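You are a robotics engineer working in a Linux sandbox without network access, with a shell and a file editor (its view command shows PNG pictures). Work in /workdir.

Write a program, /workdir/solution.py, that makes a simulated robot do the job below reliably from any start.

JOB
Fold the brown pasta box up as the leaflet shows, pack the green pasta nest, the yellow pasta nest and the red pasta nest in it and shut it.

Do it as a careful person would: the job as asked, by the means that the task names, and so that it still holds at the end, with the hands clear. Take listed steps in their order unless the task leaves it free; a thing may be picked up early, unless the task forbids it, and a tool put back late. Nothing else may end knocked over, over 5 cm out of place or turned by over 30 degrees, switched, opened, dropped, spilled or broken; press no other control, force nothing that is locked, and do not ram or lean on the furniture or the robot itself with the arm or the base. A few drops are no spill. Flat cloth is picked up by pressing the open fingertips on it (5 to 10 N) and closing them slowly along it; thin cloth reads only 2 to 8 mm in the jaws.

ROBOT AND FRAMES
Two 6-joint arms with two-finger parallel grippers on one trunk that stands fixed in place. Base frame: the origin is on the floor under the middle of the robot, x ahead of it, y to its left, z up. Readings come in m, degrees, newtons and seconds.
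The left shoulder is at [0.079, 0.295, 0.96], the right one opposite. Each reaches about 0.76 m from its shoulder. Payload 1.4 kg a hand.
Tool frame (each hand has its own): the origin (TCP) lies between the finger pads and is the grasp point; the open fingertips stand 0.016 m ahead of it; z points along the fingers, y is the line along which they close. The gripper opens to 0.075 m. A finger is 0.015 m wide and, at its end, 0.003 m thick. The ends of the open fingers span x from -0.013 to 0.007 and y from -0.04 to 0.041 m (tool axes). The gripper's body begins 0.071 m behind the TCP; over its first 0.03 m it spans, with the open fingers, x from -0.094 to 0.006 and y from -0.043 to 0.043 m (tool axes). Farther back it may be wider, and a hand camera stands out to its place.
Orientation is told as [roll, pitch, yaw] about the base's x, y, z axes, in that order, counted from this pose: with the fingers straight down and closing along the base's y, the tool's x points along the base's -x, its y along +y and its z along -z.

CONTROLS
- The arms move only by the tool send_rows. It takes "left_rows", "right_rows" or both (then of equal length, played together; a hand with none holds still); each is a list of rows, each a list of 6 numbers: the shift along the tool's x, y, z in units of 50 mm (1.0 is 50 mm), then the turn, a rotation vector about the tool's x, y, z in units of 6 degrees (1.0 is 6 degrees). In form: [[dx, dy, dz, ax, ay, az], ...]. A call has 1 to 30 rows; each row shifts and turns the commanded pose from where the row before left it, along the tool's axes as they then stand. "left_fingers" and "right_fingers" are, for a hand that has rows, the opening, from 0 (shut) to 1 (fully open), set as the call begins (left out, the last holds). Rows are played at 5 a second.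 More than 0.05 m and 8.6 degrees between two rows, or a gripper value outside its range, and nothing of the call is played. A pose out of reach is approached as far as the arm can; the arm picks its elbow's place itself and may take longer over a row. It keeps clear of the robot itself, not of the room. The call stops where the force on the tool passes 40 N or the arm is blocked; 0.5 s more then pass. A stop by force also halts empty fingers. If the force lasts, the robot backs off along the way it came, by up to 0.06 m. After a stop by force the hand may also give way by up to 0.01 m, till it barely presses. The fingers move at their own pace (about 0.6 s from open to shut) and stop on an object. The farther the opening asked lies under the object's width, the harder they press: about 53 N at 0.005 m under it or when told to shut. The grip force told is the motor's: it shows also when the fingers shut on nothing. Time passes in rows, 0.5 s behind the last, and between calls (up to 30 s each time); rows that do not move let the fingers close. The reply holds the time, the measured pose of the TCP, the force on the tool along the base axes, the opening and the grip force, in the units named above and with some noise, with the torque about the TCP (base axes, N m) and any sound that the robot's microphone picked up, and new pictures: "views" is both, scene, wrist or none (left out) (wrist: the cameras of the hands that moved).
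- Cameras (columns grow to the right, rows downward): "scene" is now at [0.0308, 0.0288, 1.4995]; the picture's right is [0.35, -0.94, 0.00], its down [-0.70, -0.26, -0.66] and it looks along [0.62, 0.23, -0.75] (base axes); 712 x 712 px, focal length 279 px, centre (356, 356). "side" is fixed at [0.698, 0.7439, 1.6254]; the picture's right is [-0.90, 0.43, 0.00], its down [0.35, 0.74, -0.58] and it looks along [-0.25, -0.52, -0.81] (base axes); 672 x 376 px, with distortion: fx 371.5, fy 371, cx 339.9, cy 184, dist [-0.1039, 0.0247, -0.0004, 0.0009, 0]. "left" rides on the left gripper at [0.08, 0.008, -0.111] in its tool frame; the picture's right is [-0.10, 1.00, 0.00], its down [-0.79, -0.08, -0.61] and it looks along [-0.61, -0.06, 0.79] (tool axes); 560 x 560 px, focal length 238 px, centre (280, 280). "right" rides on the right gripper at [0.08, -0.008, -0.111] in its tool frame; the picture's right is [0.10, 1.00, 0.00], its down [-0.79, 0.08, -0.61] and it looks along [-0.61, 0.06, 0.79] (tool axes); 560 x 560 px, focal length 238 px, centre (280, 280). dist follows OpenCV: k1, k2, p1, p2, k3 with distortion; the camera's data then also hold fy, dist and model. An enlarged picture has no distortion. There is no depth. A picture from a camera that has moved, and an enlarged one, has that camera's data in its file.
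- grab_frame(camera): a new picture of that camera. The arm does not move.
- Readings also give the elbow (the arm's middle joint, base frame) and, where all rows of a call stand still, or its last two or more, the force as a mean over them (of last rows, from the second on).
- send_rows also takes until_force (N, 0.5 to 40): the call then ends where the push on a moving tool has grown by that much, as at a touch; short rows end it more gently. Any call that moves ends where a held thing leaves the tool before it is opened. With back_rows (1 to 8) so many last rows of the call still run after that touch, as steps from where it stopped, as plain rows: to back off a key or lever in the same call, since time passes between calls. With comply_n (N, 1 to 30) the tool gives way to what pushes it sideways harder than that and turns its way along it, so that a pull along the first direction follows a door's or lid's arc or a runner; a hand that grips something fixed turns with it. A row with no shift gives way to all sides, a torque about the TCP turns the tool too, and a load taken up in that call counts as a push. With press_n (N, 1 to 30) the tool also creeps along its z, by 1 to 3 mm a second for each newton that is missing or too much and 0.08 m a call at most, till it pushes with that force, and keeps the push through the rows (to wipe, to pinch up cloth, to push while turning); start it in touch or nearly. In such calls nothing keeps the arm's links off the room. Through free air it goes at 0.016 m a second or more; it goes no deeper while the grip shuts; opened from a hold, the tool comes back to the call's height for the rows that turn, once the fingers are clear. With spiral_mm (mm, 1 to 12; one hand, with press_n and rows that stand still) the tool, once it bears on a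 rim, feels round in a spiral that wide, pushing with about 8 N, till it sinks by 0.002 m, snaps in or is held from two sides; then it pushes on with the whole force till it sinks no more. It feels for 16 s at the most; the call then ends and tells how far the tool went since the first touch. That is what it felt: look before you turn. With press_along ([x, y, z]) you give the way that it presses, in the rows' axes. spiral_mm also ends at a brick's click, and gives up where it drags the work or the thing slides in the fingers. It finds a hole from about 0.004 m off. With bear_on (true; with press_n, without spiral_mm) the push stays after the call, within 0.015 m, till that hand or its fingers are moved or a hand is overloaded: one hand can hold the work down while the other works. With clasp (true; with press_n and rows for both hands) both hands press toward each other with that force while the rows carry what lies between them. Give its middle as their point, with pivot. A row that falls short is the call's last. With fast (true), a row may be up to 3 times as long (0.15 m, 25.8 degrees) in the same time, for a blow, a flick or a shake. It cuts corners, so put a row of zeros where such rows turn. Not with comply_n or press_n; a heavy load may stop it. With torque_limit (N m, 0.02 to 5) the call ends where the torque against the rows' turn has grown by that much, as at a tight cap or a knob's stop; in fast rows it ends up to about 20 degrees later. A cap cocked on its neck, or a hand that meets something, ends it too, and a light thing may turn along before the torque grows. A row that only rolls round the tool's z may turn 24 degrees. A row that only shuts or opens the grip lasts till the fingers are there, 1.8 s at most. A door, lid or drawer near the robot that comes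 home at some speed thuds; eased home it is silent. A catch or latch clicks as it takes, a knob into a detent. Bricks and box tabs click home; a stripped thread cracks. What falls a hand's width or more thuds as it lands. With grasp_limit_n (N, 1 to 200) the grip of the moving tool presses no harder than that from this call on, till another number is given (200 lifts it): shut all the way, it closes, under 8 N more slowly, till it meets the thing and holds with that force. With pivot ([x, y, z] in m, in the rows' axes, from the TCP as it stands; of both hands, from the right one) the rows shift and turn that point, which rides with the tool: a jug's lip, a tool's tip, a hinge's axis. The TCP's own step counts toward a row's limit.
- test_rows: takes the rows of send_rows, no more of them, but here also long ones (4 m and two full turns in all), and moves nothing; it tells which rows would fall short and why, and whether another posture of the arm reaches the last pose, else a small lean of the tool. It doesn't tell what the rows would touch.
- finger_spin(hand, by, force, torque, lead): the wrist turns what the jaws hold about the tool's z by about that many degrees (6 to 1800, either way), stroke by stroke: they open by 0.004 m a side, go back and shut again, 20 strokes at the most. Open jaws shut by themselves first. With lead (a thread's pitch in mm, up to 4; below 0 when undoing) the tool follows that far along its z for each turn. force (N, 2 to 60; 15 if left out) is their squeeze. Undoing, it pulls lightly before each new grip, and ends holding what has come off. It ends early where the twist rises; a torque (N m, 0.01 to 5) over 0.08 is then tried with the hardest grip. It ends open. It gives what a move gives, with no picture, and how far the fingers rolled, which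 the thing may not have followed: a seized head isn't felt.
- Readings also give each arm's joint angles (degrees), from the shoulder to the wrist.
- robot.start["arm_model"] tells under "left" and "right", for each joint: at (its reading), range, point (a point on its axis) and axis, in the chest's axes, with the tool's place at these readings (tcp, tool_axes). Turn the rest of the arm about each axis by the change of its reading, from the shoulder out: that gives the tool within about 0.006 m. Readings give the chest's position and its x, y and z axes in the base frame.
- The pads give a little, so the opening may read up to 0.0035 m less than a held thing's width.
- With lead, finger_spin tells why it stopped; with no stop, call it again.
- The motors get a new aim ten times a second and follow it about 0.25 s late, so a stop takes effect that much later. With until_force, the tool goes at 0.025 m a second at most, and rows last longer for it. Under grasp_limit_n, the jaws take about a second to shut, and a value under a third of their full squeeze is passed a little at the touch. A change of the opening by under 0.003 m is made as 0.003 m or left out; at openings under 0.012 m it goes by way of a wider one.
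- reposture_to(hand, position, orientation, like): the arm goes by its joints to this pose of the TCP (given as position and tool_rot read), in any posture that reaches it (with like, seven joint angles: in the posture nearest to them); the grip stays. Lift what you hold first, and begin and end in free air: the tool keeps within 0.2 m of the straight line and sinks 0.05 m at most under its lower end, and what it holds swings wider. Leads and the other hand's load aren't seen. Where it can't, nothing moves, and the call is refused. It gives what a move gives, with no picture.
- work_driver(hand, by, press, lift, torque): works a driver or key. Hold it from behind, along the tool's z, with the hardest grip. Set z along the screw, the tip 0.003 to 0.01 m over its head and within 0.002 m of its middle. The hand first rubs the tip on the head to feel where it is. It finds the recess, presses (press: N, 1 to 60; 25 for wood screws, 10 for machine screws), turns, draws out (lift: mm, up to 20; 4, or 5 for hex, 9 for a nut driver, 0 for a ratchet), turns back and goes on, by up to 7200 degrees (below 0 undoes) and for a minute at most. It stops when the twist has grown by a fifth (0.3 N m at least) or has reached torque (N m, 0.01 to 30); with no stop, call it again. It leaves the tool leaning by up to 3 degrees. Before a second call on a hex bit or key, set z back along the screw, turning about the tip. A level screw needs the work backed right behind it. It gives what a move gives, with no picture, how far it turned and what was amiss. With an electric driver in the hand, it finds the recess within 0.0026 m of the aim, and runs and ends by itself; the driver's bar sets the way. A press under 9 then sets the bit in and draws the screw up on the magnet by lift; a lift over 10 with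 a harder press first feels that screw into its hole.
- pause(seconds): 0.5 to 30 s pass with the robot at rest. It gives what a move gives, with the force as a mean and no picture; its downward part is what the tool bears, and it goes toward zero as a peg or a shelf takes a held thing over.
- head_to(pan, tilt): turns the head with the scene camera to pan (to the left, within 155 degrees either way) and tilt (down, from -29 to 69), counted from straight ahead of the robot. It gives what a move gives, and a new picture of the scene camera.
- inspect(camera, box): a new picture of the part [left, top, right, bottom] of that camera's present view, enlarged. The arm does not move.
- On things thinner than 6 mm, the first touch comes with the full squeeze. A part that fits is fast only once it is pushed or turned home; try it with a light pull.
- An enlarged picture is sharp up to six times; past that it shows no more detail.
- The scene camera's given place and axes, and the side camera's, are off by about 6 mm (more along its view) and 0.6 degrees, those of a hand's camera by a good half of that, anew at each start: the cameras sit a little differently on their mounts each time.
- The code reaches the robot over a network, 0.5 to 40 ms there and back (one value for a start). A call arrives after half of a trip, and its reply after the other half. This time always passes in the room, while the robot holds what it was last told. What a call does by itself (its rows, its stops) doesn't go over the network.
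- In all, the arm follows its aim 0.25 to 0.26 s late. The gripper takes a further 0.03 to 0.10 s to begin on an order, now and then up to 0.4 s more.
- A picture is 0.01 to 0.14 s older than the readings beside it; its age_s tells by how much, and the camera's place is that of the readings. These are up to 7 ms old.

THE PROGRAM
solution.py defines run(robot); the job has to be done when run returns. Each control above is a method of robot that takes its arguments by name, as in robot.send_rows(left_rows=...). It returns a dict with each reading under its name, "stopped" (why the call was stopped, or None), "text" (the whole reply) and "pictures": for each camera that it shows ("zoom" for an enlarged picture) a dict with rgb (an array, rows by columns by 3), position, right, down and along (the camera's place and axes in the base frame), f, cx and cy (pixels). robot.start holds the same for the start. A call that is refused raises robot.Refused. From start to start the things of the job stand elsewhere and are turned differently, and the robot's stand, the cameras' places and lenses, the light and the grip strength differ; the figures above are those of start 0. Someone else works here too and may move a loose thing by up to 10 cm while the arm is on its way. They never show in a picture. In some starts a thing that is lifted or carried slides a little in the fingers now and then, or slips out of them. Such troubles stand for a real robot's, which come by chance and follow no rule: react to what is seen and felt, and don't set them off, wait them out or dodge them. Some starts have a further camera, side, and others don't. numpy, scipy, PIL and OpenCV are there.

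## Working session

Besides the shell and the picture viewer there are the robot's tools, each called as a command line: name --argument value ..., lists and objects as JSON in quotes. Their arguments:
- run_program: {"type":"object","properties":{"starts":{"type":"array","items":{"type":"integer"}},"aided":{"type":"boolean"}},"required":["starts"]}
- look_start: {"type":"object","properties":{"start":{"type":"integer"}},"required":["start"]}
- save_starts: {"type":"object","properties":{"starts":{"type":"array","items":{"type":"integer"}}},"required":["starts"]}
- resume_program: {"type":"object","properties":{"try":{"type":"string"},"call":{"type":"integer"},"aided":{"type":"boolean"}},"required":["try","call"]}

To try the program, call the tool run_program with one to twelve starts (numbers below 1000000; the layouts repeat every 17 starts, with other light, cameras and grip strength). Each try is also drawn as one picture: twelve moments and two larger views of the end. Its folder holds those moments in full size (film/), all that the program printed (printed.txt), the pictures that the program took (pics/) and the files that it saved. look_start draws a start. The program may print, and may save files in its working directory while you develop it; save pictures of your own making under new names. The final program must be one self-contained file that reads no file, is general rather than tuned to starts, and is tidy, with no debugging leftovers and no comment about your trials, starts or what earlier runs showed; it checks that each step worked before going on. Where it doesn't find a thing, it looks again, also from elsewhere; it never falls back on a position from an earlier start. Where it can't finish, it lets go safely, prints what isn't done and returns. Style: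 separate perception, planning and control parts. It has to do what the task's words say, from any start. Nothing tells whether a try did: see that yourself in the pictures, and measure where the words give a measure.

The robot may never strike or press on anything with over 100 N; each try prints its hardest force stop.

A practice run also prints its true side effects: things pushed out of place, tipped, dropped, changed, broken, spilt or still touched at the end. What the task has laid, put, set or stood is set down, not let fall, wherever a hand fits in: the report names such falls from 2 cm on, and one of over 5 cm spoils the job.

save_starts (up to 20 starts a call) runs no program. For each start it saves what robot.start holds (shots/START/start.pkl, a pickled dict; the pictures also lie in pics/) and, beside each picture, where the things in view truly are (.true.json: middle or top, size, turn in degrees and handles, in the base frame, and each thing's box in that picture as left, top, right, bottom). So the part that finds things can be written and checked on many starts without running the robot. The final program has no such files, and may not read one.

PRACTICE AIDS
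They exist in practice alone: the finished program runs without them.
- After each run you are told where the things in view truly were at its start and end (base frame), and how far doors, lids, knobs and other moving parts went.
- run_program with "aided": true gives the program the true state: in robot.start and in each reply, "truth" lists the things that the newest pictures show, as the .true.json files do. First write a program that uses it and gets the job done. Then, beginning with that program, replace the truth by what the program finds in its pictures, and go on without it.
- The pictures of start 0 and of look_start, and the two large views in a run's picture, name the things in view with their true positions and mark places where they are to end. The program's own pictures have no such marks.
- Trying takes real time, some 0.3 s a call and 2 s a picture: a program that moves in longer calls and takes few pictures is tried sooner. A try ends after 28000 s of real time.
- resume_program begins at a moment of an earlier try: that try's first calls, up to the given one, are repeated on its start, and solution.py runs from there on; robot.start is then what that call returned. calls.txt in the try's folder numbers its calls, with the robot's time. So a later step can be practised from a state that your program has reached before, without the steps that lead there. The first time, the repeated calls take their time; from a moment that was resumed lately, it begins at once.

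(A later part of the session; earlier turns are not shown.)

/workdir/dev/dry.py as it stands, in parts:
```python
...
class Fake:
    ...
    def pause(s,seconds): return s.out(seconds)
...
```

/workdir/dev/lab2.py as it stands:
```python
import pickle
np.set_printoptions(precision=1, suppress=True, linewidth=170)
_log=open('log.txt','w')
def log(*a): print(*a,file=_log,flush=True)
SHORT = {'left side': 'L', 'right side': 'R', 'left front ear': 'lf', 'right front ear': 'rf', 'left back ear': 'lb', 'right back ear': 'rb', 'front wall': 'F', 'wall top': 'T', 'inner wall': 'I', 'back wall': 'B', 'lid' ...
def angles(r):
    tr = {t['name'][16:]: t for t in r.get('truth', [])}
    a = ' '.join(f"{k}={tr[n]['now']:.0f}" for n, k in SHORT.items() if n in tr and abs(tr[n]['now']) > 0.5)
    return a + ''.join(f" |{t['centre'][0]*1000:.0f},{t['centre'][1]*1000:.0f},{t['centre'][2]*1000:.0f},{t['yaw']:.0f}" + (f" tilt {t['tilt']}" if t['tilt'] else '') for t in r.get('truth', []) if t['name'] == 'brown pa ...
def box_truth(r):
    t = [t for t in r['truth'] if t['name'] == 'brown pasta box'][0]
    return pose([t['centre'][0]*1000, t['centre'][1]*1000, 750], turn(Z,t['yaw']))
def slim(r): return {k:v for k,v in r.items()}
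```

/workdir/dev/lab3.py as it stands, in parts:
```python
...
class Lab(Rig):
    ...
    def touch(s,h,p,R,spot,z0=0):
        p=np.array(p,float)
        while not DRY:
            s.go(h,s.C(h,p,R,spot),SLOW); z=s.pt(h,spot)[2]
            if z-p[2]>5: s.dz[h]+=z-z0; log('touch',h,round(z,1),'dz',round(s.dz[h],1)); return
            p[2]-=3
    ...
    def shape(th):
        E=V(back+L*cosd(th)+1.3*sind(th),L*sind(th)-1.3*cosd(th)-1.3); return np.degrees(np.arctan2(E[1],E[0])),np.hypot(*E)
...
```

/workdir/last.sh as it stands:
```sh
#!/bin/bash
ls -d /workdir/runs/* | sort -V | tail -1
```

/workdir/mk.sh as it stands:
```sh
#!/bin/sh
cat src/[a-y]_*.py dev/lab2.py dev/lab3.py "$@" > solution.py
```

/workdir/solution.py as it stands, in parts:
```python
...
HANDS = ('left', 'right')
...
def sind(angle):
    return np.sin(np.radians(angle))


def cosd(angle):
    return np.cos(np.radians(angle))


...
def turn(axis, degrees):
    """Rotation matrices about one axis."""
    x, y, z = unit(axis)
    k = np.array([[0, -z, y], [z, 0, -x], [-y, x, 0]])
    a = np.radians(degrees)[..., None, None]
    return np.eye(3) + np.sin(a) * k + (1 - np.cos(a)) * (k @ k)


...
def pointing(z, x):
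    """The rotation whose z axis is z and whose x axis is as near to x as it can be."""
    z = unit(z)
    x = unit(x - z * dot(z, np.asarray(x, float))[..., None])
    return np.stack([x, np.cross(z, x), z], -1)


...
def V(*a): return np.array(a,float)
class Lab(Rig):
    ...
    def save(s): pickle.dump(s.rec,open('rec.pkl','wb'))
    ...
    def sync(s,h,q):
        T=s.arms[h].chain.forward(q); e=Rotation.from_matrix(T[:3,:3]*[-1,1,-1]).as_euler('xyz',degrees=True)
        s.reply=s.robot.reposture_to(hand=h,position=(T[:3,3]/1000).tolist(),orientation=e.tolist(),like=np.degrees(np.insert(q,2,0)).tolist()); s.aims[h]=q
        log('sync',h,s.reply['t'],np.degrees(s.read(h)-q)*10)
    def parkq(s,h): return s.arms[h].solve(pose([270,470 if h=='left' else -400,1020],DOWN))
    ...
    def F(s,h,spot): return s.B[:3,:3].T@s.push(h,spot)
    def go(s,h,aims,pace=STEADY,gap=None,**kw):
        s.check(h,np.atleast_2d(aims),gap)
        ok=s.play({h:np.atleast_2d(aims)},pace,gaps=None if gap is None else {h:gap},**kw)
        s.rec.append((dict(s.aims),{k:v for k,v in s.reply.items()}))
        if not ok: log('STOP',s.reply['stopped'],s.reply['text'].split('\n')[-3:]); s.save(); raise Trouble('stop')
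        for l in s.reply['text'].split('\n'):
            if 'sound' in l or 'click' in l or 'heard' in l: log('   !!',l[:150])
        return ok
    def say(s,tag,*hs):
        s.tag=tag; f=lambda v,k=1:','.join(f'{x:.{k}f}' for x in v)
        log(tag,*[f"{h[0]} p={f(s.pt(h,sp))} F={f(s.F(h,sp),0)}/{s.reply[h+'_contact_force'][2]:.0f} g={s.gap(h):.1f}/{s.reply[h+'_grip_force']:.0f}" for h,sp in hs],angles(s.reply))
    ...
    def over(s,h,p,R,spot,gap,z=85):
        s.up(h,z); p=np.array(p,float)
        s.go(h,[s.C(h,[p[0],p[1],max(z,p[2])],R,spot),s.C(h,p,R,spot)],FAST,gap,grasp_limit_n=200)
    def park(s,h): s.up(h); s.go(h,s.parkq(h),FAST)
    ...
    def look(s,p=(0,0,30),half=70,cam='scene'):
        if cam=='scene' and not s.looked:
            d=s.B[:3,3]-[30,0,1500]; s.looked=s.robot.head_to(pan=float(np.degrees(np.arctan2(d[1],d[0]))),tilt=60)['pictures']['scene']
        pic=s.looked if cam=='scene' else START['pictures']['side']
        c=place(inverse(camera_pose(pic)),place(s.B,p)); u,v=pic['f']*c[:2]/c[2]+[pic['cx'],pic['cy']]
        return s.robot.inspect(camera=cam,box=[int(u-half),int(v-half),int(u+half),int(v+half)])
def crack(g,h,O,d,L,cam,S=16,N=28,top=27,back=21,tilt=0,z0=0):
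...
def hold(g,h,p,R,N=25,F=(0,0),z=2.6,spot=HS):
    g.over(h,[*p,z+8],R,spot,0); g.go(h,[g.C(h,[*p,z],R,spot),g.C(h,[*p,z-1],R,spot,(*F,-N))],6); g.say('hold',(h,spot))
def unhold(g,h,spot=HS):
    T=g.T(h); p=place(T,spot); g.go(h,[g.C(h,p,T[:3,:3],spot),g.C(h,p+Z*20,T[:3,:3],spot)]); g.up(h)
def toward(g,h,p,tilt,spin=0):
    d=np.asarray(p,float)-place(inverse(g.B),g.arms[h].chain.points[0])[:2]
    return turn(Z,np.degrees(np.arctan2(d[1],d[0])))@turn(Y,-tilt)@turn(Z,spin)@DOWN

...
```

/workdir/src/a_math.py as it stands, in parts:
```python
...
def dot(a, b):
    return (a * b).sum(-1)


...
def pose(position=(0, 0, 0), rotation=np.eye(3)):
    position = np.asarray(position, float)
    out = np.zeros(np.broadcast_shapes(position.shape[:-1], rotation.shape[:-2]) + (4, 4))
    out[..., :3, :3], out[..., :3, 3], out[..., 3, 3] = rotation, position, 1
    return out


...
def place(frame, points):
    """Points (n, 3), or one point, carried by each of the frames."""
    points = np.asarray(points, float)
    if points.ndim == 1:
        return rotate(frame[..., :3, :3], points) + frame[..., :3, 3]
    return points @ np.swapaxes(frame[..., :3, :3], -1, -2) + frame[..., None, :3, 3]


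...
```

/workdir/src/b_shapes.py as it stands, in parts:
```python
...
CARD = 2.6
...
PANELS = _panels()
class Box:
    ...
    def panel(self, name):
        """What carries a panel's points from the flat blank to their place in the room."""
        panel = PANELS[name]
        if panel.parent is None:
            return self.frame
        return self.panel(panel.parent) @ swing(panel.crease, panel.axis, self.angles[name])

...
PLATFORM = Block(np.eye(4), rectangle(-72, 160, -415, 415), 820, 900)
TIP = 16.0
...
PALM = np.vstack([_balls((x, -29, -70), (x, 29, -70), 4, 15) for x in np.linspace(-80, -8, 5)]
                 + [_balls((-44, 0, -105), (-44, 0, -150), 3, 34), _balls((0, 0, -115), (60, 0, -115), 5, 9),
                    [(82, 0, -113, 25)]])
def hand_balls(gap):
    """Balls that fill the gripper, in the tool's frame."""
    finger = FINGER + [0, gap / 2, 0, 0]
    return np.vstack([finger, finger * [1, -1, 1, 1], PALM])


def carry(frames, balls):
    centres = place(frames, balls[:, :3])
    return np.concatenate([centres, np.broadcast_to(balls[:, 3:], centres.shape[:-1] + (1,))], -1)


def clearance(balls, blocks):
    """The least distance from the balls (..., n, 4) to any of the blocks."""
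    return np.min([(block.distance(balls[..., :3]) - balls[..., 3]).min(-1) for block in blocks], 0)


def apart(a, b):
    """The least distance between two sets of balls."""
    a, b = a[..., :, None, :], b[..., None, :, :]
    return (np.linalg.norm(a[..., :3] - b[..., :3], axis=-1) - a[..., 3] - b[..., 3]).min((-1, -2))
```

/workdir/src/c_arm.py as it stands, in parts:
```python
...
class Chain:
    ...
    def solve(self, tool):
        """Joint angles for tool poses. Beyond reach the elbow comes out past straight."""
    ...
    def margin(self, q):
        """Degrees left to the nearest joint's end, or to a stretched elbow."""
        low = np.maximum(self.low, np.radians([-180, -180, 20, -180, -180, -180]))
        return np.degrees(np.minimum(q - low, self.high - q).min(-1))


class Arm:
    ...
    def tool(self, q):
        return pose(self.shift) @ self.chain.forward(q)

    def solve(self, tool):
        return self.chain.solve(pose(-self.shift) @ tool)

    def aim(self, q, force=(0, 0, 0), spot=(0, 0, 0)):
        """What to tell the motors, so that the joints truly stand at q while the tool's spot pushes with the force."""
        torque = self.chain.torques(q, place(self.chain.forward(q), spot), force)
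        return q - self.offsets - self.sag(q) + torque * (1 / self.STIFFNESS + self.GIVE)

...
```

run_program --starts '[9]' --aided true

```text
start 9: the program ran to its end; ended at 92 s after 78 calls; force stops 0; side effects: none; picture: runs/019_start9/film.png
truly, at the start (base frame, m): brown pasta box middle [0.392, 0.069, 0.751], turned 45.0 degrees; green pasta nest middle [0.655, -0.325, 0.771], turned 47.0 degrees; brown pasta box inside top [0.391, 0.07, 0.753], turned 45.0 degrees; yellow pasta nest middle [0.589, -0.264, 0.771], turned 97.0 degrees; red pasta nest middle [0.523, -0.202, 0.771], turned 147.0 degrees; brown pasta box left back ear middle [0.24, 0.058, 0.751], turned to 0.0 degrees (shut 90.0, open 0.0); brown pasta box left side middle [0.31, -0.013, 0.751], turned to 0.0 degrees (shut 90.0, open 0.0); brown pasta box back wall middle [0.321, 0.14, 0.751], turned to -0.0 degrees (shut 90.0, open 0.0); brown pasta box left lid wing middle [0.177, 0.135, 0.751], turned to 0.0 degrees (shut 90.0, open 0.0); brown pasta box lid middle [0.253, 0.208, 0.751], turned to 0.0 degrees (shut 90.0, open 0.0); brown pasta box left front ear middle [0.383, -0.085, 0.751], turned to -0.0 degrees (shut 90.0, open 0.0); brown pasta box front wall middle [0.464, -0.002, 0.751], turned to -0.0 degrees (shut 90.0, open 0.0); pasta board middle [0.589, -0.264, 0.754], turned 47.0 degrees; brown pasta box right back ear middle [0.403, 0.221, 0.751], turned to 0.0 degrees (shut 90.0, open 0.0); brown pasta box wall top middle [0.483, -0.022, 0.751], turned to -0.0 degrees (shut 90.0, open 0.0); brown pasta box lid flap middle [0.189, 0.272, 0.751], turned to 0.0 degrees (shut 90.0, open 0.0)
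truly, at the end (base frame, m): brown pasta box middle [0.392, 0.069, 0.752], turned 45.0 degrees; green pasta nest middle [0.655, -0.325, 0.771], turned 47.0 degrees; brown pasta box inside top [0.391, 0.07, 0.753], turned 45.0 degrees; yellow pasta nest middle [0.589, -0.264, 0.771], turned 97.0 degrees; red pasta nest middle [0.523, -0.202, 0.771], turned 147.0 degrees; box leaflet middle [0.505, 0.453, 0.883], turned -38.0 degrees; brown pasta box right lid wing middle [0.326, 0.284, 0.752], turned to 0.0 degrees (shut 90.0, open 0.0); brown pasta box lid flap middle [0.189, 0.272, 0.751], turned to 0.0 degrees (shut 90.0, open 0.0); brown pasta box right back ear middle [0.393, 0.211, 0.774], turned to -1.3 degrees (shut 90.0, open 0.0); brown pasta box lid middle [0.254, 0.208, 0.752], turned to -0.0 degrees (shut 90.0, open 0.0); brown pasta box left front ear middle [0.383, -0.085, 0.752], turned to -0.0 degrees (shut 90.0, open 0.0); brown pasta box back wall middle [0.321, 0.14, 0.752], turned to 0.0 degrees (shut 90.0, open 0.0); pasta board middle [0.589, -0.264, 0.754], turned 47.0 degrees; brown pasta box left lid wing middle [0.177, 0.135, 0.752], turned to 0.0 degrees (shut 90.0, open 0.0)
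truly, parts that move: brown pasta box left back ear turns from 90 (shut) to 0 (open) degrees: 0 at the start, 0 to 0 on the way, 0 at the end; brown pasta box left side turns from 90 (shut) to 0 (open) degrees: 0 at the start, 0 to 0 on the way, 0 at the end; brown pasta box back wall turns from 90 (shut) to 0 (open) degrees: -0 at the start, -0 to -0 on the way, 0 at the end; brown pasta box left lid wing turns from 90 (shut) to 0 (open) degrees: 0 at the start, 0 to 0 on the way, 0 at the end; brown pasta box lid turns from 90 (shut) to 0 (open) degrees: 0 at the start, 0 to 0 on the way, -0 at the end; brown pasta box left front ear turns from 90 (shut) to 0 (open) degrees: -0 at the start, -0 to -0 on the way, -0 at the end; brown pasta box front wall turns from 90 (shut) to 0 (open) degrees: -0 at the start, -0 to -0 on the way, 0 at the end; brown pasta box right back ear turns from 90 (shut) to 0 (open) degrees: 0 at the start, -1.4 to 0 on the way, -1.3 at the end
```

```bash
cd /workdir; head -70 $(./last.sh)/log.txt | cut -c1-150
```

```text
sync left 1.6 [ 1.   0.   2.4 -3.7  3.9  3. ]
sync right 2.7 [ 1.2  3.4 -2.8 -1.7  2.8  4.2]
over l p=72.1,11.3,12.5 F=-1,-0,-3/2 g=75.0/0  |392,69,751,45
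seat l p=69.7,16.0,-0.6 F=-0,1,-25/29 g=74.9/0  |392,69,751,45
shut l p=69.8,15.8,0.1 F=0,2,-26/31 g=67.6/15  |392,69,751,45
cracked l p=71.4,16.0,0.6 F=-1,2,-22/28 g=65.4/15 R=28 |392,69,751,45
free R=7 |392,69,752,45
touch left -1.5 dz -1.5
hold r p=-22.3,-1.0,-5.8 F=0,0,-19/28 g=0.0/38 R=7 |392,69,751,45
start 7.3 [138.8  15.    0.6]
ready l p=146.4,14.2,0.7 F=-2,0,0/-2 g=0.0/38 R=7 |392,69,751,45
in l p=140.0,16.5,0.8 F=-11,-0,-0/4 g=0.0/37 R=7 |392,69,751,45
th17 M=0.28 l p=138.2,16.7,9.7 F=-11,-2,3/-2 g=0.0/38 R=18 |392,69,751,45
th32 M=0.42 l p=135.7,16.8,15.7 F=-10,-1,5/-2 g=0.0/38 R=27 |392,69,751,45
th50 M=0.42 l p=125.2,16.9,30.8 F=-11,-0,1/2 g=0.0/38 R=48 |392,69,751,45
  back36 M=0.20 l p=131.3,17.3,22.8 F=-9,-1,-1/5 g=0.0/38 R=35 |392,69,751,45
  back22 M=0.08 l p=136.9,16.7,11.0 F=-8,-1,-1/3 g=0.0/38 R=20 |392,69,751,45
th32 M=0.43 l p=132.9,17.0,20.4 F=-12,-1,4/2 g=0.0/38 R=32 |392,69,751,45
th48 M=0.45 l p=127.0,16.5,29.1 F=-12,-1,2/4 g=0.0/38 R=45 |392,69,751,45
th62 M=0.44 l p=111.5,16.9,38.8 F=-10,-1,0/7 g=0.0/37 R=67 |392,69,751,45
th70 M=0.25 l p=93.7,16.7,38.9 F=-5,-0,3/-0 g=0.0/38 R=88 |392,69,751,45
  back51 M=0.09 l p=108.7,17.8,31.6 F=-3,1,-1/1 g=0.0/38 R=69 |392,69,751,45
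  back32 M=0.06 l p=117.3,21.4,19.0 F=-3,1,-2/3 g=0.0/37 R=56 |392,69,751,45
th42 M=0.16 l p=103.8,21.6,24.3 F=-3,0,4/-4 g=0.0/38 R=74 |392,69,751,45
th56 M=0.11 l p=101.0,21.0,30.1 F=-2,-0,4/-4 g=0.0/38 R=78 |392,69,751,45
th72 M=0.12 l p=99.5,20.5,35.3 F=-2,-0,4/-4 g=0.0/38 R=81 |392,69,751,45
th90 M=0.17 l p=92.5,20.5,37.8 F=-4,-1,2/-3 g=0.0/38 R=90 |392,69,751,45
  back65 M=0.12 l p=109.0,18.8,37.2 F=-3,0,-0/1 g=0.0/38 R=69 |392,69,751,45
  back40 M=0.09 l p=117.3,20.5,22.6 F=-3,0,-1/3 g=0.0/37 R=57 |392,69,751,45
th50 M=0.16 l p=107.9,20.5,27.5 F=-3,0,3/-2 g=0.0/38 R=70 |392,69,751,45
th66 M=0.11 l p=101.7,19.6,33.6 F=-2,-1,3/-3 g=0.0/38 R=78 |392,69,751,45
th80 M=0.15 l p=94.6,19.8,38.0 F=-3,-0,4/-3 g=0.0/37 R=87 |392,69,751,45
th96 M=0.18 l p=89.2,20.3,37.8 F=-4,-0,2/-2 g=0.0/38 R=96 |392,69,751,45
th105 M=0.17 l p=83.1,19.4,37.1 F=-4,-1,1/-1 g=0.0/38 R=105 |392,69,751,45
  back76 M=0.09 l p=102.5,18.0,38.5 F=-2,-0,1/0 g=0.0/38 R=78 |392,69,751,45
  back47 M=0.03 l p=113.7,19.1,27.9 F=-2,0,-2/2 g=0.0/37 R=62 |392,69,751,45
th57 M=0.12 l p=105.1,19.6,30.6 F=-2,-0,3/-3 g=0.0/38 R=74 |392,69,751,45
th72 M=0.08 l p=96.3,19.9,36.1 F=-1,-0,3/-2 g=0.0/37 R=84 |392,69,751,45
th87 M=0.13 l p=92.1,18.8,38.8 F=-3,-0,1/-1 g=0.0/37 R=92 |392,69,751,45
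th102 M=0.14 l p=82.6,18.8,38.1 F=-3,0,1/1 g=0.0/38 R=104 |392,69,751,45
th120 M=0.11 l p=72.4,18.4,33.3 F=-3,-0,0/1 g=0.0/38 R=123 |392,69,751,45
  back87 M=0.11 l p=94.0,16.9,42.2 F=-2,0,0/0 g=0.0/37 R=88 |392,69,751,45
  back54 M=0.01 l p=111.4,18.5,31.6 F=-1,-0,-2/0 g=0.0/38 R=68 |392,69,751,45
th64 M=0.09 l p=100.8,18.4,33.6 F=-1,0,3/-2 g=0.0/38 R=79 |392,69,751,45
th79 M=0.08 l p=92.8,17.8,39.0 F=-2,-0,3/-1 g=0.0/38 R=89 |392,69,751,45
th94 M=0.10 l p=84.6,17.4,39.4 F=-2,-0,1/-2 g=0.0/38 R=102 |392,69,751,45
th109 M=0.10 l p=76.9,17.7,37.1 F=-2,0,0/-0 g=0.0/38 R=114 |392,69,751,45
th124 M=0.06 l p=67.5,17.9,32.1 F=-2,0,1/1 g=0.0/37 R=128 |392,69,751,45
th135 M=0.17 l p=64.5,18.0,29.7 F=-3,0,-3/4 g=0.0/38 R=135 rf=-1 rb=-1 |392,69,751,45
  back98 M=0.09 l p=88.0,16.5,41.3 F=-2,-0,-1/1 g=0.0/37 R=97 rf=-1 rb=-1 |392,69,751,45
  back61 M=0.04 l p=108.5,19.6,34.8 F=-1,1,-0/1 g=0.0/38 R=71 rf=-1 rb=-1 |392,69,751,45
off R=70 rf=-1 rb=-1 |392,69,751,45
end rb=-1 |392,69,752,45
```

```bash
cd /workdir
cat > dev/e7.py <<'EOF'
def run(robot):
    g=Lab(robot)
    for h in HANDS: g.sync(h,g.parkq(h))
    h='left'; o='right'; n='R'; d=V(1,0,0); O=d*91.5+V(0,15,1.3); ax=np.cross(d,Z); lean=12; g.dz[h]=-1.5
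    R=turn(ax,-lean)@pointing(-Z,-ax)@turn(Y,-18); sy=-np.sign(R[:,1]@d); sp=(5,sy*2.5,16)
    hold(g,o,(-50,0),toward(g,o,(-50,0),25),N=15)
    def dirs(th): return d*cosd(th)+Z*sind(th), -d*sind(th)+Z*cosd(th)
    def P(th,sl=9):
        u,n=dirs(th); u2,_=dirs(max(th,97-lean)); return O+u*48-n*1.3-u2*sl
    def C(t,M): return g.C(h,P(t),R,sp,dirs(t)[1]*M/0.04)
    g.over(h,P(55),R,sp,0); th=55
    for top,wait in ((130,0),(130,10),(130,30),(150,0),(165,0),(178,0),(178,10)):
        g.go(h,[C(x,np.interp(x,[70,120],[0,0.15])) for x in np.linspace(th,top,9)],8); g.say(f'top{top} M={g.F(h,sp)@dirs(top)[1]*0.04:.2f}',(h,sp))
        if wait: g.reply=robot.pause(seconds=wait); g.say(f' waited {wait}',(h,sp))
        if top==178: g.look((60,0,10),50)
        g.go(h,[C(x,0) for x in np.linspace(top,th,9)],12); g.say('   rest',(h,sp))
    for i in range(3): g.reply=robot.pause(seconds=10); g.say('later')
    g.park(h); unhold(g,o); g.park(o); g.look(); g.say('end'); g.save()
EOF
./mk.sh dev/e7.py; python3 dev/dry.py 2>&1 | tail -8; tail -2 runs/019_start9/calls.txt
```

```text
last: end |392,69,751,45
dry t 134.5
77 91.7 s send_rows
78 91.7 s inspect
```

resume_program --try "runs/019_start9" --call 77 --aided true

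```text
start 9: the program ran to its end; ended at 230 s after 37 calls; force stops 0; side effects: none; picture: runs/020_start9/film.png
truly, at the start (base frame, m): brown pasta box middle [0.392, 0.069, 0.751], turned 45.0 degrees; green pasta nest middle [0.655, -0.325, 0.771], turned 47.0 degrees; brown pasta box inside top [0.391, 0.07, 0.753], turned 45.0 degrees; yellow pasta nest middle [0.589, -0.264, 0.771], turned 97.0 degrees; red pasta nest middle [0.523, -0.202, 0.771], turned 147.0 degrees; brown pasta box left back ear middle [0.24, 0.058, 0.751], turned to 0.0 degrees (shut 90.0, open 0.0); brown pasta box left side middle [0.31, -0.013, 0.751], turned to 0.0 degrees (shut 90.0, open 0.0); brown pasta box back wall middle [0.321, 0.14, 0.751], turned to -0.0 degrees (shut 90.0, open 0.0); brown pasta box left lid wing middle [0.177, 0.135, 0.751], turned to 0.0 degrees (shut 90.0, open 0.0); brown pasta box lid middle [0.253, 0.208, 0.751], turned to 0.0 degrees (shut 90.0, open 0.0); brown pasta box left front ear middle [0.383, -0.085, 0.751], turned to -0.0 degrees (shut 90.0, open 0.0); brown pasta box front wall middle [0.464, -0.002, 0.751], turned to -0.0 degrees (shut 90.0, open 0.0); pasta board middle [0.589, -0.264, 0.754], turned 47.0 degrees; brown pasta box right back ear middle [0.403, 0.221, 0.751], turned to 0.0 degrees (shut 90.0, open 0.0); brown pasta box wall top middle [0.483, -0.022, 0.751], turned to -0.0 degrees (shut 90.0, open 0.0); brown pasta box lid flap middle [0.189, 0.272, 0.751], turned to 0.0 degrees (shut 90.0, open 0.0)
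truly, at the end (base frame, m): brown pasta box middle [0.393, 0.07, 0.752], turned 45.0 degrees; green pasta nest middle [0.655, -0.325, 0.771], turned 47.0 degrees; brown pasta box inside top [0.392, 0.071, 0.753], turned 45.0 degrees; yellow pasta nest middle [0.589, -0.264, 0.771], turned 97.0 degrees; red pasta nest middle [0.523, -0.202, 0.771], turned 147.0 degrees; box leaflet middle [0.505, 0.453, 0.883], turned -38.0 degrees; brown pasta box right lid wing middle [0.327, 0.285, 0.751], turned to -0.0 degrees (shut 90.0, open 0.0); brown pasta box lid flap middle [0.191, 0.273, 0.751], turned to 0.0 degrees (shut 90.0, open 0.0); brown pasta box right back ear middle [0.405, 0.211, 0.777], turned to -45.1 degrees (shut 90.0, open 0.0); brown pasta box lid middle [0.255, 0.209, 0.752], turned to -0.0 degrees (shut 90.0, open 0.0); brown pasta box left front ear middle [0.384, -0.085, 0.752], turned to -0.0 degrees (shut 90.0, open 0.0); brown pasta box back wall middle [0.322, 0.141, 0.752], turned to 0.0 degrees (shut 90.0, open 0.0); pasta board middle [0.589, -0.264, 0.754], turned 47.0 degrees; brown pasta box left lid wing middle [0.178, 0.136, 0.752], turned to 0.0 degrees (shut 90.0, open 0.0)
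truly, parts that move: brown pasta box left back ear turns from 90 (shut) to 0 (open) degrees: 0 at the start, 0 to 0 on the way, 0 at the end; brown pasta box left side turns from 90 (shut) to 0 (open) degrees: 0 at the start, 0 to 0 on the way, 0 at the end; brown pasta box back wall turns from 90 (shut) to 0 (open) degrees: -0 at the start, -0 to -0 on the way, 0 at the end; brown pasta box left lid wing turns from 90 (shut) to 0 (open) degrees: 0 at the start, 0 to 0 on the way, 0 at the end; brown pasta box lid turns from 90 (shut) to 0 (open) degrees: 0 at the start, 0 to 0 on the way, -0 at the end; brown pasta box left front ear turns from 90 (shut) to 0 (open) degrees: -0 at the start, -0 to -0 on the way, -0 at the end; brown pasta box front wall turns from 90 (shut) to 0 (open) degrees: -0 at the start, -0 to -0 on the way, 0 at the end; brown pasta box right back ear turns from 90 (shut) to 0 (open) degrees: 0 at the start, -78.9 to 0 on the way, -45.1 at the end
```

```bash
cd /workdir; head -70 $(./last.sh)/log.txt | cut -c1-150
```

```text
sync left 92.4 [ 1.5 -2.1  3.2 -2.9 -1.   4.5]
sync right 93.2 [ 1.   0.1  0.  -1.4  0.6 -0. ]
hold r p=-53.8,0.9,0.3 F=0,0,-15/23 g=0.0/38 R=70 rf=-1 rb=-1 |392,69,751,45
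top130 M=0.15 l p=68.6,15.9,31.3 F=-3,-0,-2/3 g=0.0/38 R=129 rf=-1 rb=-1 |392,69,751,45
   rest l p=120.5,14.6,32.0 F=-1,-0,-1/1 g=0.0/37 R=71 rf=-1 rb=-1 |392,69,751,45
top130 M=0.08 l p=66.1,16.0,29.9 F=-2,0,-0/2 g=0.0/38 R=133 rf=-1 rb=-1 |393,69,751,45
 waited 10 l p=66.0,16.1,29.7 F=-2,0,0/1 g=0.0/38 R=133 rf=-1 rb=-1 |393,69,751,45
   rest l p=119.6,15.4,31.6 F=-1,-0,0/1 g=0.0/38 R=78 rf=-1 rb=-1 |393,69,751,45
top130 M=0.04 l p=66.9,16.1,28.7 F=-2,1,1/-0 g=0.0/38 R=133 rf=-1 rb=-1 |393,69,751,45
 waited 30 l p=66.8,16.3,28.7 F=-2,1,1/0 g=0.0/37 R=133 rf=-1 rb=-1 |393,69,751,45
   rest l p=120.9,15.4,30.6 F=-1,-0,0/1 g=0.0/38 R=78 rf=-1 rb=-1 |393,69,751,45
top150 M=0.38 l p=63.2,17.3,25.5 F=-4,-1,-9/12 g=0.0/37 R=141 rf=-12 rb=-12 |393,69,751,45
   rest l p=121.2,14.7,31.6 F=-1,-1,-1/1 g=0.0/38 R=80 rf=-1 rb=-1 |393,69,751,45
top165 M=0.79 l p=62.3,17.6,24.1 F=-5,-3,-19/23 g=0.0/38 R=145 rf=-20 rb=-20 |393,69,751,45
   rest l p=119.8,15.2,30.3 F=-1,0,1/2 g=0.0/38 R=82 rf=-9 rb=-9 |393,69,751,45
top178 M=0.98 l p=58.5,18.4,19.1 F=-4,-4,-24/27 g=0.0/38 R=152 rf=-44 rb=-44 |393,69,751,45
   rest l p=118.1,15.9,31.5 F=-1,0,1/0 g=0.0/38 R=89 rf=-38 rb=-38 |393,69,751,45
top178 M=0.76 l p=54.2,17.3,15.9 F=-3,-3,-19/24 g=0.0/38 R=161 rf=-79 rb=-78 |393,69,751,45
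 waited 10 l p=54.2,17.4,15.6 F=-3,-3,-19/24 g=0.0/38 R=161 rf=-79 rb=-79 |393,69,751,45
   rest l p=120.9,15.5,31.7 F=-1,0,-1/1 g=0.0/38 R=96 rf=-45 rb=-45 |393,69,751,45
later R=96 rf=-45 rb=-45 |393,69,751,45
later R=96 rf=-45 rb=-45 |393,69,751,45
later R=96 rf=-45 rb=-45 |393,69,751,45
end rb=-45 |393,70,752,45
```

```bash
cd /workdir
cat > src/e_plan.py <<'EOF'


# ======================================================================================
# Planning: ways for the hands
# ======================================================================================

class Stroke:
    """A way for one hand: its tool poses, and the force that a spot of it exerts at each."""

    def __init__(self, arm, tools, spot, forces, gap, cost=0.0):
        self.arm, self.hand, self.tools, self.spot, self.gap, self.cost = arm, arm.hand, tools, spot, gap, cost
        self.forces = np.broadcast_to(forces, tools.shape[:-2] + (3,))
        self.joints = arm.solve(tools)
        self.points = place(tools, spot)

    def aims(self, load=1.0, shift=(0, 0, 0)):
        return self.arm.aim(self.arm.solve(pose(shift) @ self.tools), self.forces * load, self.spot)

    def outline(self):
        """Balls round the arm and the hand, both where they are and where the motors aim."""
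        return self.arm.outline(np.vstack([self.joints, self.aims()]), self.gap).reshape(-1, 4)


class Choices:
    """Many ways to do the same thing: tools (m, n, 4, 4), spots (m, 3), forces (m, n, 3), dislike (m).

    The box is in the given shapes along the way, and the fingers may touch the named panels.
    """

    def __init__(self, tools, spots, forces, gap, dislike, boxes, touched=()):
        self.tools, self.gap, self.boxes, self.touched = tools, gap, boxes, touched
        self.spots = np.broadcast_to(spots, (len(tools), 3))
        self.forces = np.broadcast_to(forces, tools.shape[:2] + (3,))
        self.dislike = np.broadcast_to(dislike, len(tools))


def shortfall(have, least, ample):
    """Nothing where there is ample room, 1 at the least that will do, and endless below that."""
    return np.where(have < least, np.inf, np.maximum((ample - have) / (ample - least), 0) ** 2)


class Planner:
    """Picks, from the ways to do a thing, those that the arms reach with room to spare."""

    def __init__(self, arms, table):
        self.arms, self.table, self.things = arms, table, []

    def room(self, arm, q, gap):
        """How near the arm comes to the platform or a thing, and all but its fingers to the table."""
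        balls = arm.outline(q, gap)
        palm = carry(arm.tool(q), PALM)
        return np.minimum(clearance(balls, [PLATFORM] + self.things), (palm[..., 2] - palm[..., 3]).min(-1) - self.table + 10)

    def box_room(self, tools, gap, box, touched=()):
        """How near the hand comes to the box, but for its fingers and the panels that they are to touch."""
        blocks = box.blocks()
        fingers = carry(tools, hand_balls(gap)[:-len(PALM)])
        others = [block for name, block in blocks.items() if name not in touched]
        return np.minimum(clearance(fingers, others), clearance(carry(tools, PALM), blocks.values()) - 3)

    def strokes(self, choices, hand, most=8):
        """The best of the choices for a hand, best first."""
        arm = self.arms[hand]
        some = np.unique(np.linspace(0, choices.tools.shape[1] - 1, 7).round().astype(int))
        tools = choices.tools[:, some]
        q = arm.solve(tools)
        cost = choices.dislike + shortfall(arm.chain.margin(q).min(1), 4, 16)
        cost[np.abs(np.diff(q, axis=1)).max((1, 2), initial=0) > 2] = np.inf
        order = [i for i in np.argsort(cost) if np.isfinite(cost[i])]
        found = []
        for first in range(0, len(order), 24):
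            batch = order[first:first + 24]
            if len(found) >= most and cost[batch[0]] > sorted(found)[most - 1][0]:
                break
            aims = arm.aim(q[batch], choices.forces[batch][:, some], choices.spots[batch][:, None])
            total = cost[batch] + shortfall(arm.chain.margin(aims).min(1), 1, 6)
            total += shortfall(np.minimum(self.room(arm, q[batch], choices.gap),
                                          clearance(arm.outline(aims, choices.gap), [PLATFORM])).min(1), 12, 30)
            for k, step in enumerate(some):
                left = np.isfinite(total)
                if left.any():
                    room = self.box_room(tools[batch][left, k], choices.gap, choices.boxes[step], choices.touched)
                    total[left] += shortfall(room, 1.5, 7) / 2
            found += [(c, i) for c, i in zip(total, batch) if np.isfinite(c)]
        return [Stroke(arm, choices.tools[i], choices.spots[i], choices.forces[i], choices.gap, c) for c, i in sorted(found)[:most]]

    def single(self, choices, hands=HANDS):
        return min((s for hand in hands for s in self.strokes(choices, hand, 1)), key=lambda s: s.cost, default=None)

    def pair(self, works, holds, hands=HANDS):
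        """The best strokes for one hand to do the works, one after the other, while the other hand holds."""
        best, plan = np.inf, None
        for hand in hands:
            options = [self.strokes(work, hand, 10) for work in works]
            if not all(options) or sum(strokes[0].cost for strokes in options) >= best:
                continue
            outlines = [[stroke.outline() for stroke in strokes] for strokes in options]
            for hold in self.strokes(holds, other(hand), 60):
                if hold.cost + sum(strokes[0].cost for strokes in options) >= best:
                    break
                balls = hold.outline()
                costs = [[stroke.cost + shortfall(apart(balls, outline), 12, 35) for stroke, outline in zip(*both)]
                         for both in zip(options, outlines)]
                total = hold.cost + sum(min(c) for c in costs)
                if total < best:
                    best, plan = total, (total, hold, [strokes[np.argmin(c)] for strokes, c in zip(options, costs)])
        return plan

    def route(self, hand, start, goal, gap, box, beside):
        """Joint angles that lead from start to goal, clear of everything and of the balls beside."""
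        arm = self.arms[hand]

        def room(q):
            tools = arm.tool(q)
            fingers = carry(tools, hand_balls(gap))
            return np.min([self.room(arm, q, gap) - 6, self.box_room(tools, gap, box), apart(arm.outline(q, gap), beside) - 8,
                           (fingers[..., 2] - fingers[..., 3]).min(-1) - self.table, 4 * arm.chain.margin(q)], 0)

        def clear(a, b):
            count = int(np.abs(b - a).max() / 0.04) + 3
            q = np.linspace(a, b, count)
            tips = place(arm.tool(q), (0, 0, TIP))
            need = np.min([least + 0.3 * np.linalg.norm(tips - end, axis=1) for end, least in ends], 0)
            return np.all(room(q) >= np.minimum(need, 18))

        def raised(q, by):
            return arm.solve(pose(by) @ arm.tool(q))

        ends = [(place(arm.tool(q), (0, 0, TIP)), min(room(q[None])[0], 10) - 2) for q in (start, goal)]
        if clear(start, goal):
            return np.array([start, goal])
        random = np.random.default_rng(0)
        trees = [[[start]], [[goal]]]
        for attempt in range(240):
            side = attempt % 2
            stem = trees[side][-1 if attempt < 8 else random.integers(len(trees[side]))]
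            if attempt < 8:
                q = raised(stem[-1], 35 * Z)
            elif random.random() < 0.5:
                q = raised(stem[-1], random.normal(0, 35, 3) + 40 * Z - 30 * arm.tool(stem[-1])[:3, 2])
            else:
                q = stem[-1] + random.uniform(0.2, 1) * (arm.rest - stem[-1]) * (random.random(6) < 0.7)
            if clear(stem[-1], q):
                trees[side].append(stem + [q])
                for branch in sorted(trees[1 - side], key=lambda b: len(b) + np.abs(b[-1] - q).max())[:5]:
                    if clear(q, branch[-1]):
                        way = stem + [q] + branch[::-1]
                        return np.array(way[::-1] if side else way)
        return None


def other(hand):
    return HANDS[1 - HANDS.index(hand)]


# ======================================================================================
# Planning: ways to hold and fold card
# ======================================================================================

CORNERS = np.array([(x, y, TIP) for x in (6, -4) for y in (2.5, -2.5)])
DOWN = np.diag([-1.0, 1, -1])


def grid(*values):
    """Each combination of the values, as one array for each."""
    return [np.array(column, float) for column in zip(*itertools.product(*values))]


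def slanted(ahead, lean, tilt, spin):
    """Tool rotations with the fingers down, leant toward ahead, tilted across it and spun from it."""
    across = np.cross(ahead, Z)
    return turn(across, lean) @ turn(ahead, tilt) @ turn(Z, spin) @ pointing(-Z, ahead)


def foremost(rotations, way):
    """The corner of the shut fingertips that leads in a direction."""
    return CORNERS[np.argmax(dot(rotations[:, None] @ CORNERS[..., None] * np.ones(1), 1) @ np.asarray(way, float), 1)]


def pressing(boxes, name, points, force):
    """Ways to hold the box still, with the shut fingertips pressing on a panel that lies flat."""
    index, lean, tilt, spin = grid(range(len(points)), (0, 15, 30, 42), (-28, 0, 28), range(-180, 180, 45))
    frame = boxes[0].panel(name)
    targets = place(frame, np.c_[points, np.full(len(points), CARD)])[index.astype(int)]
    return targets, lean, tilt, spin
EOF
echo
```

```text
(no output)
```

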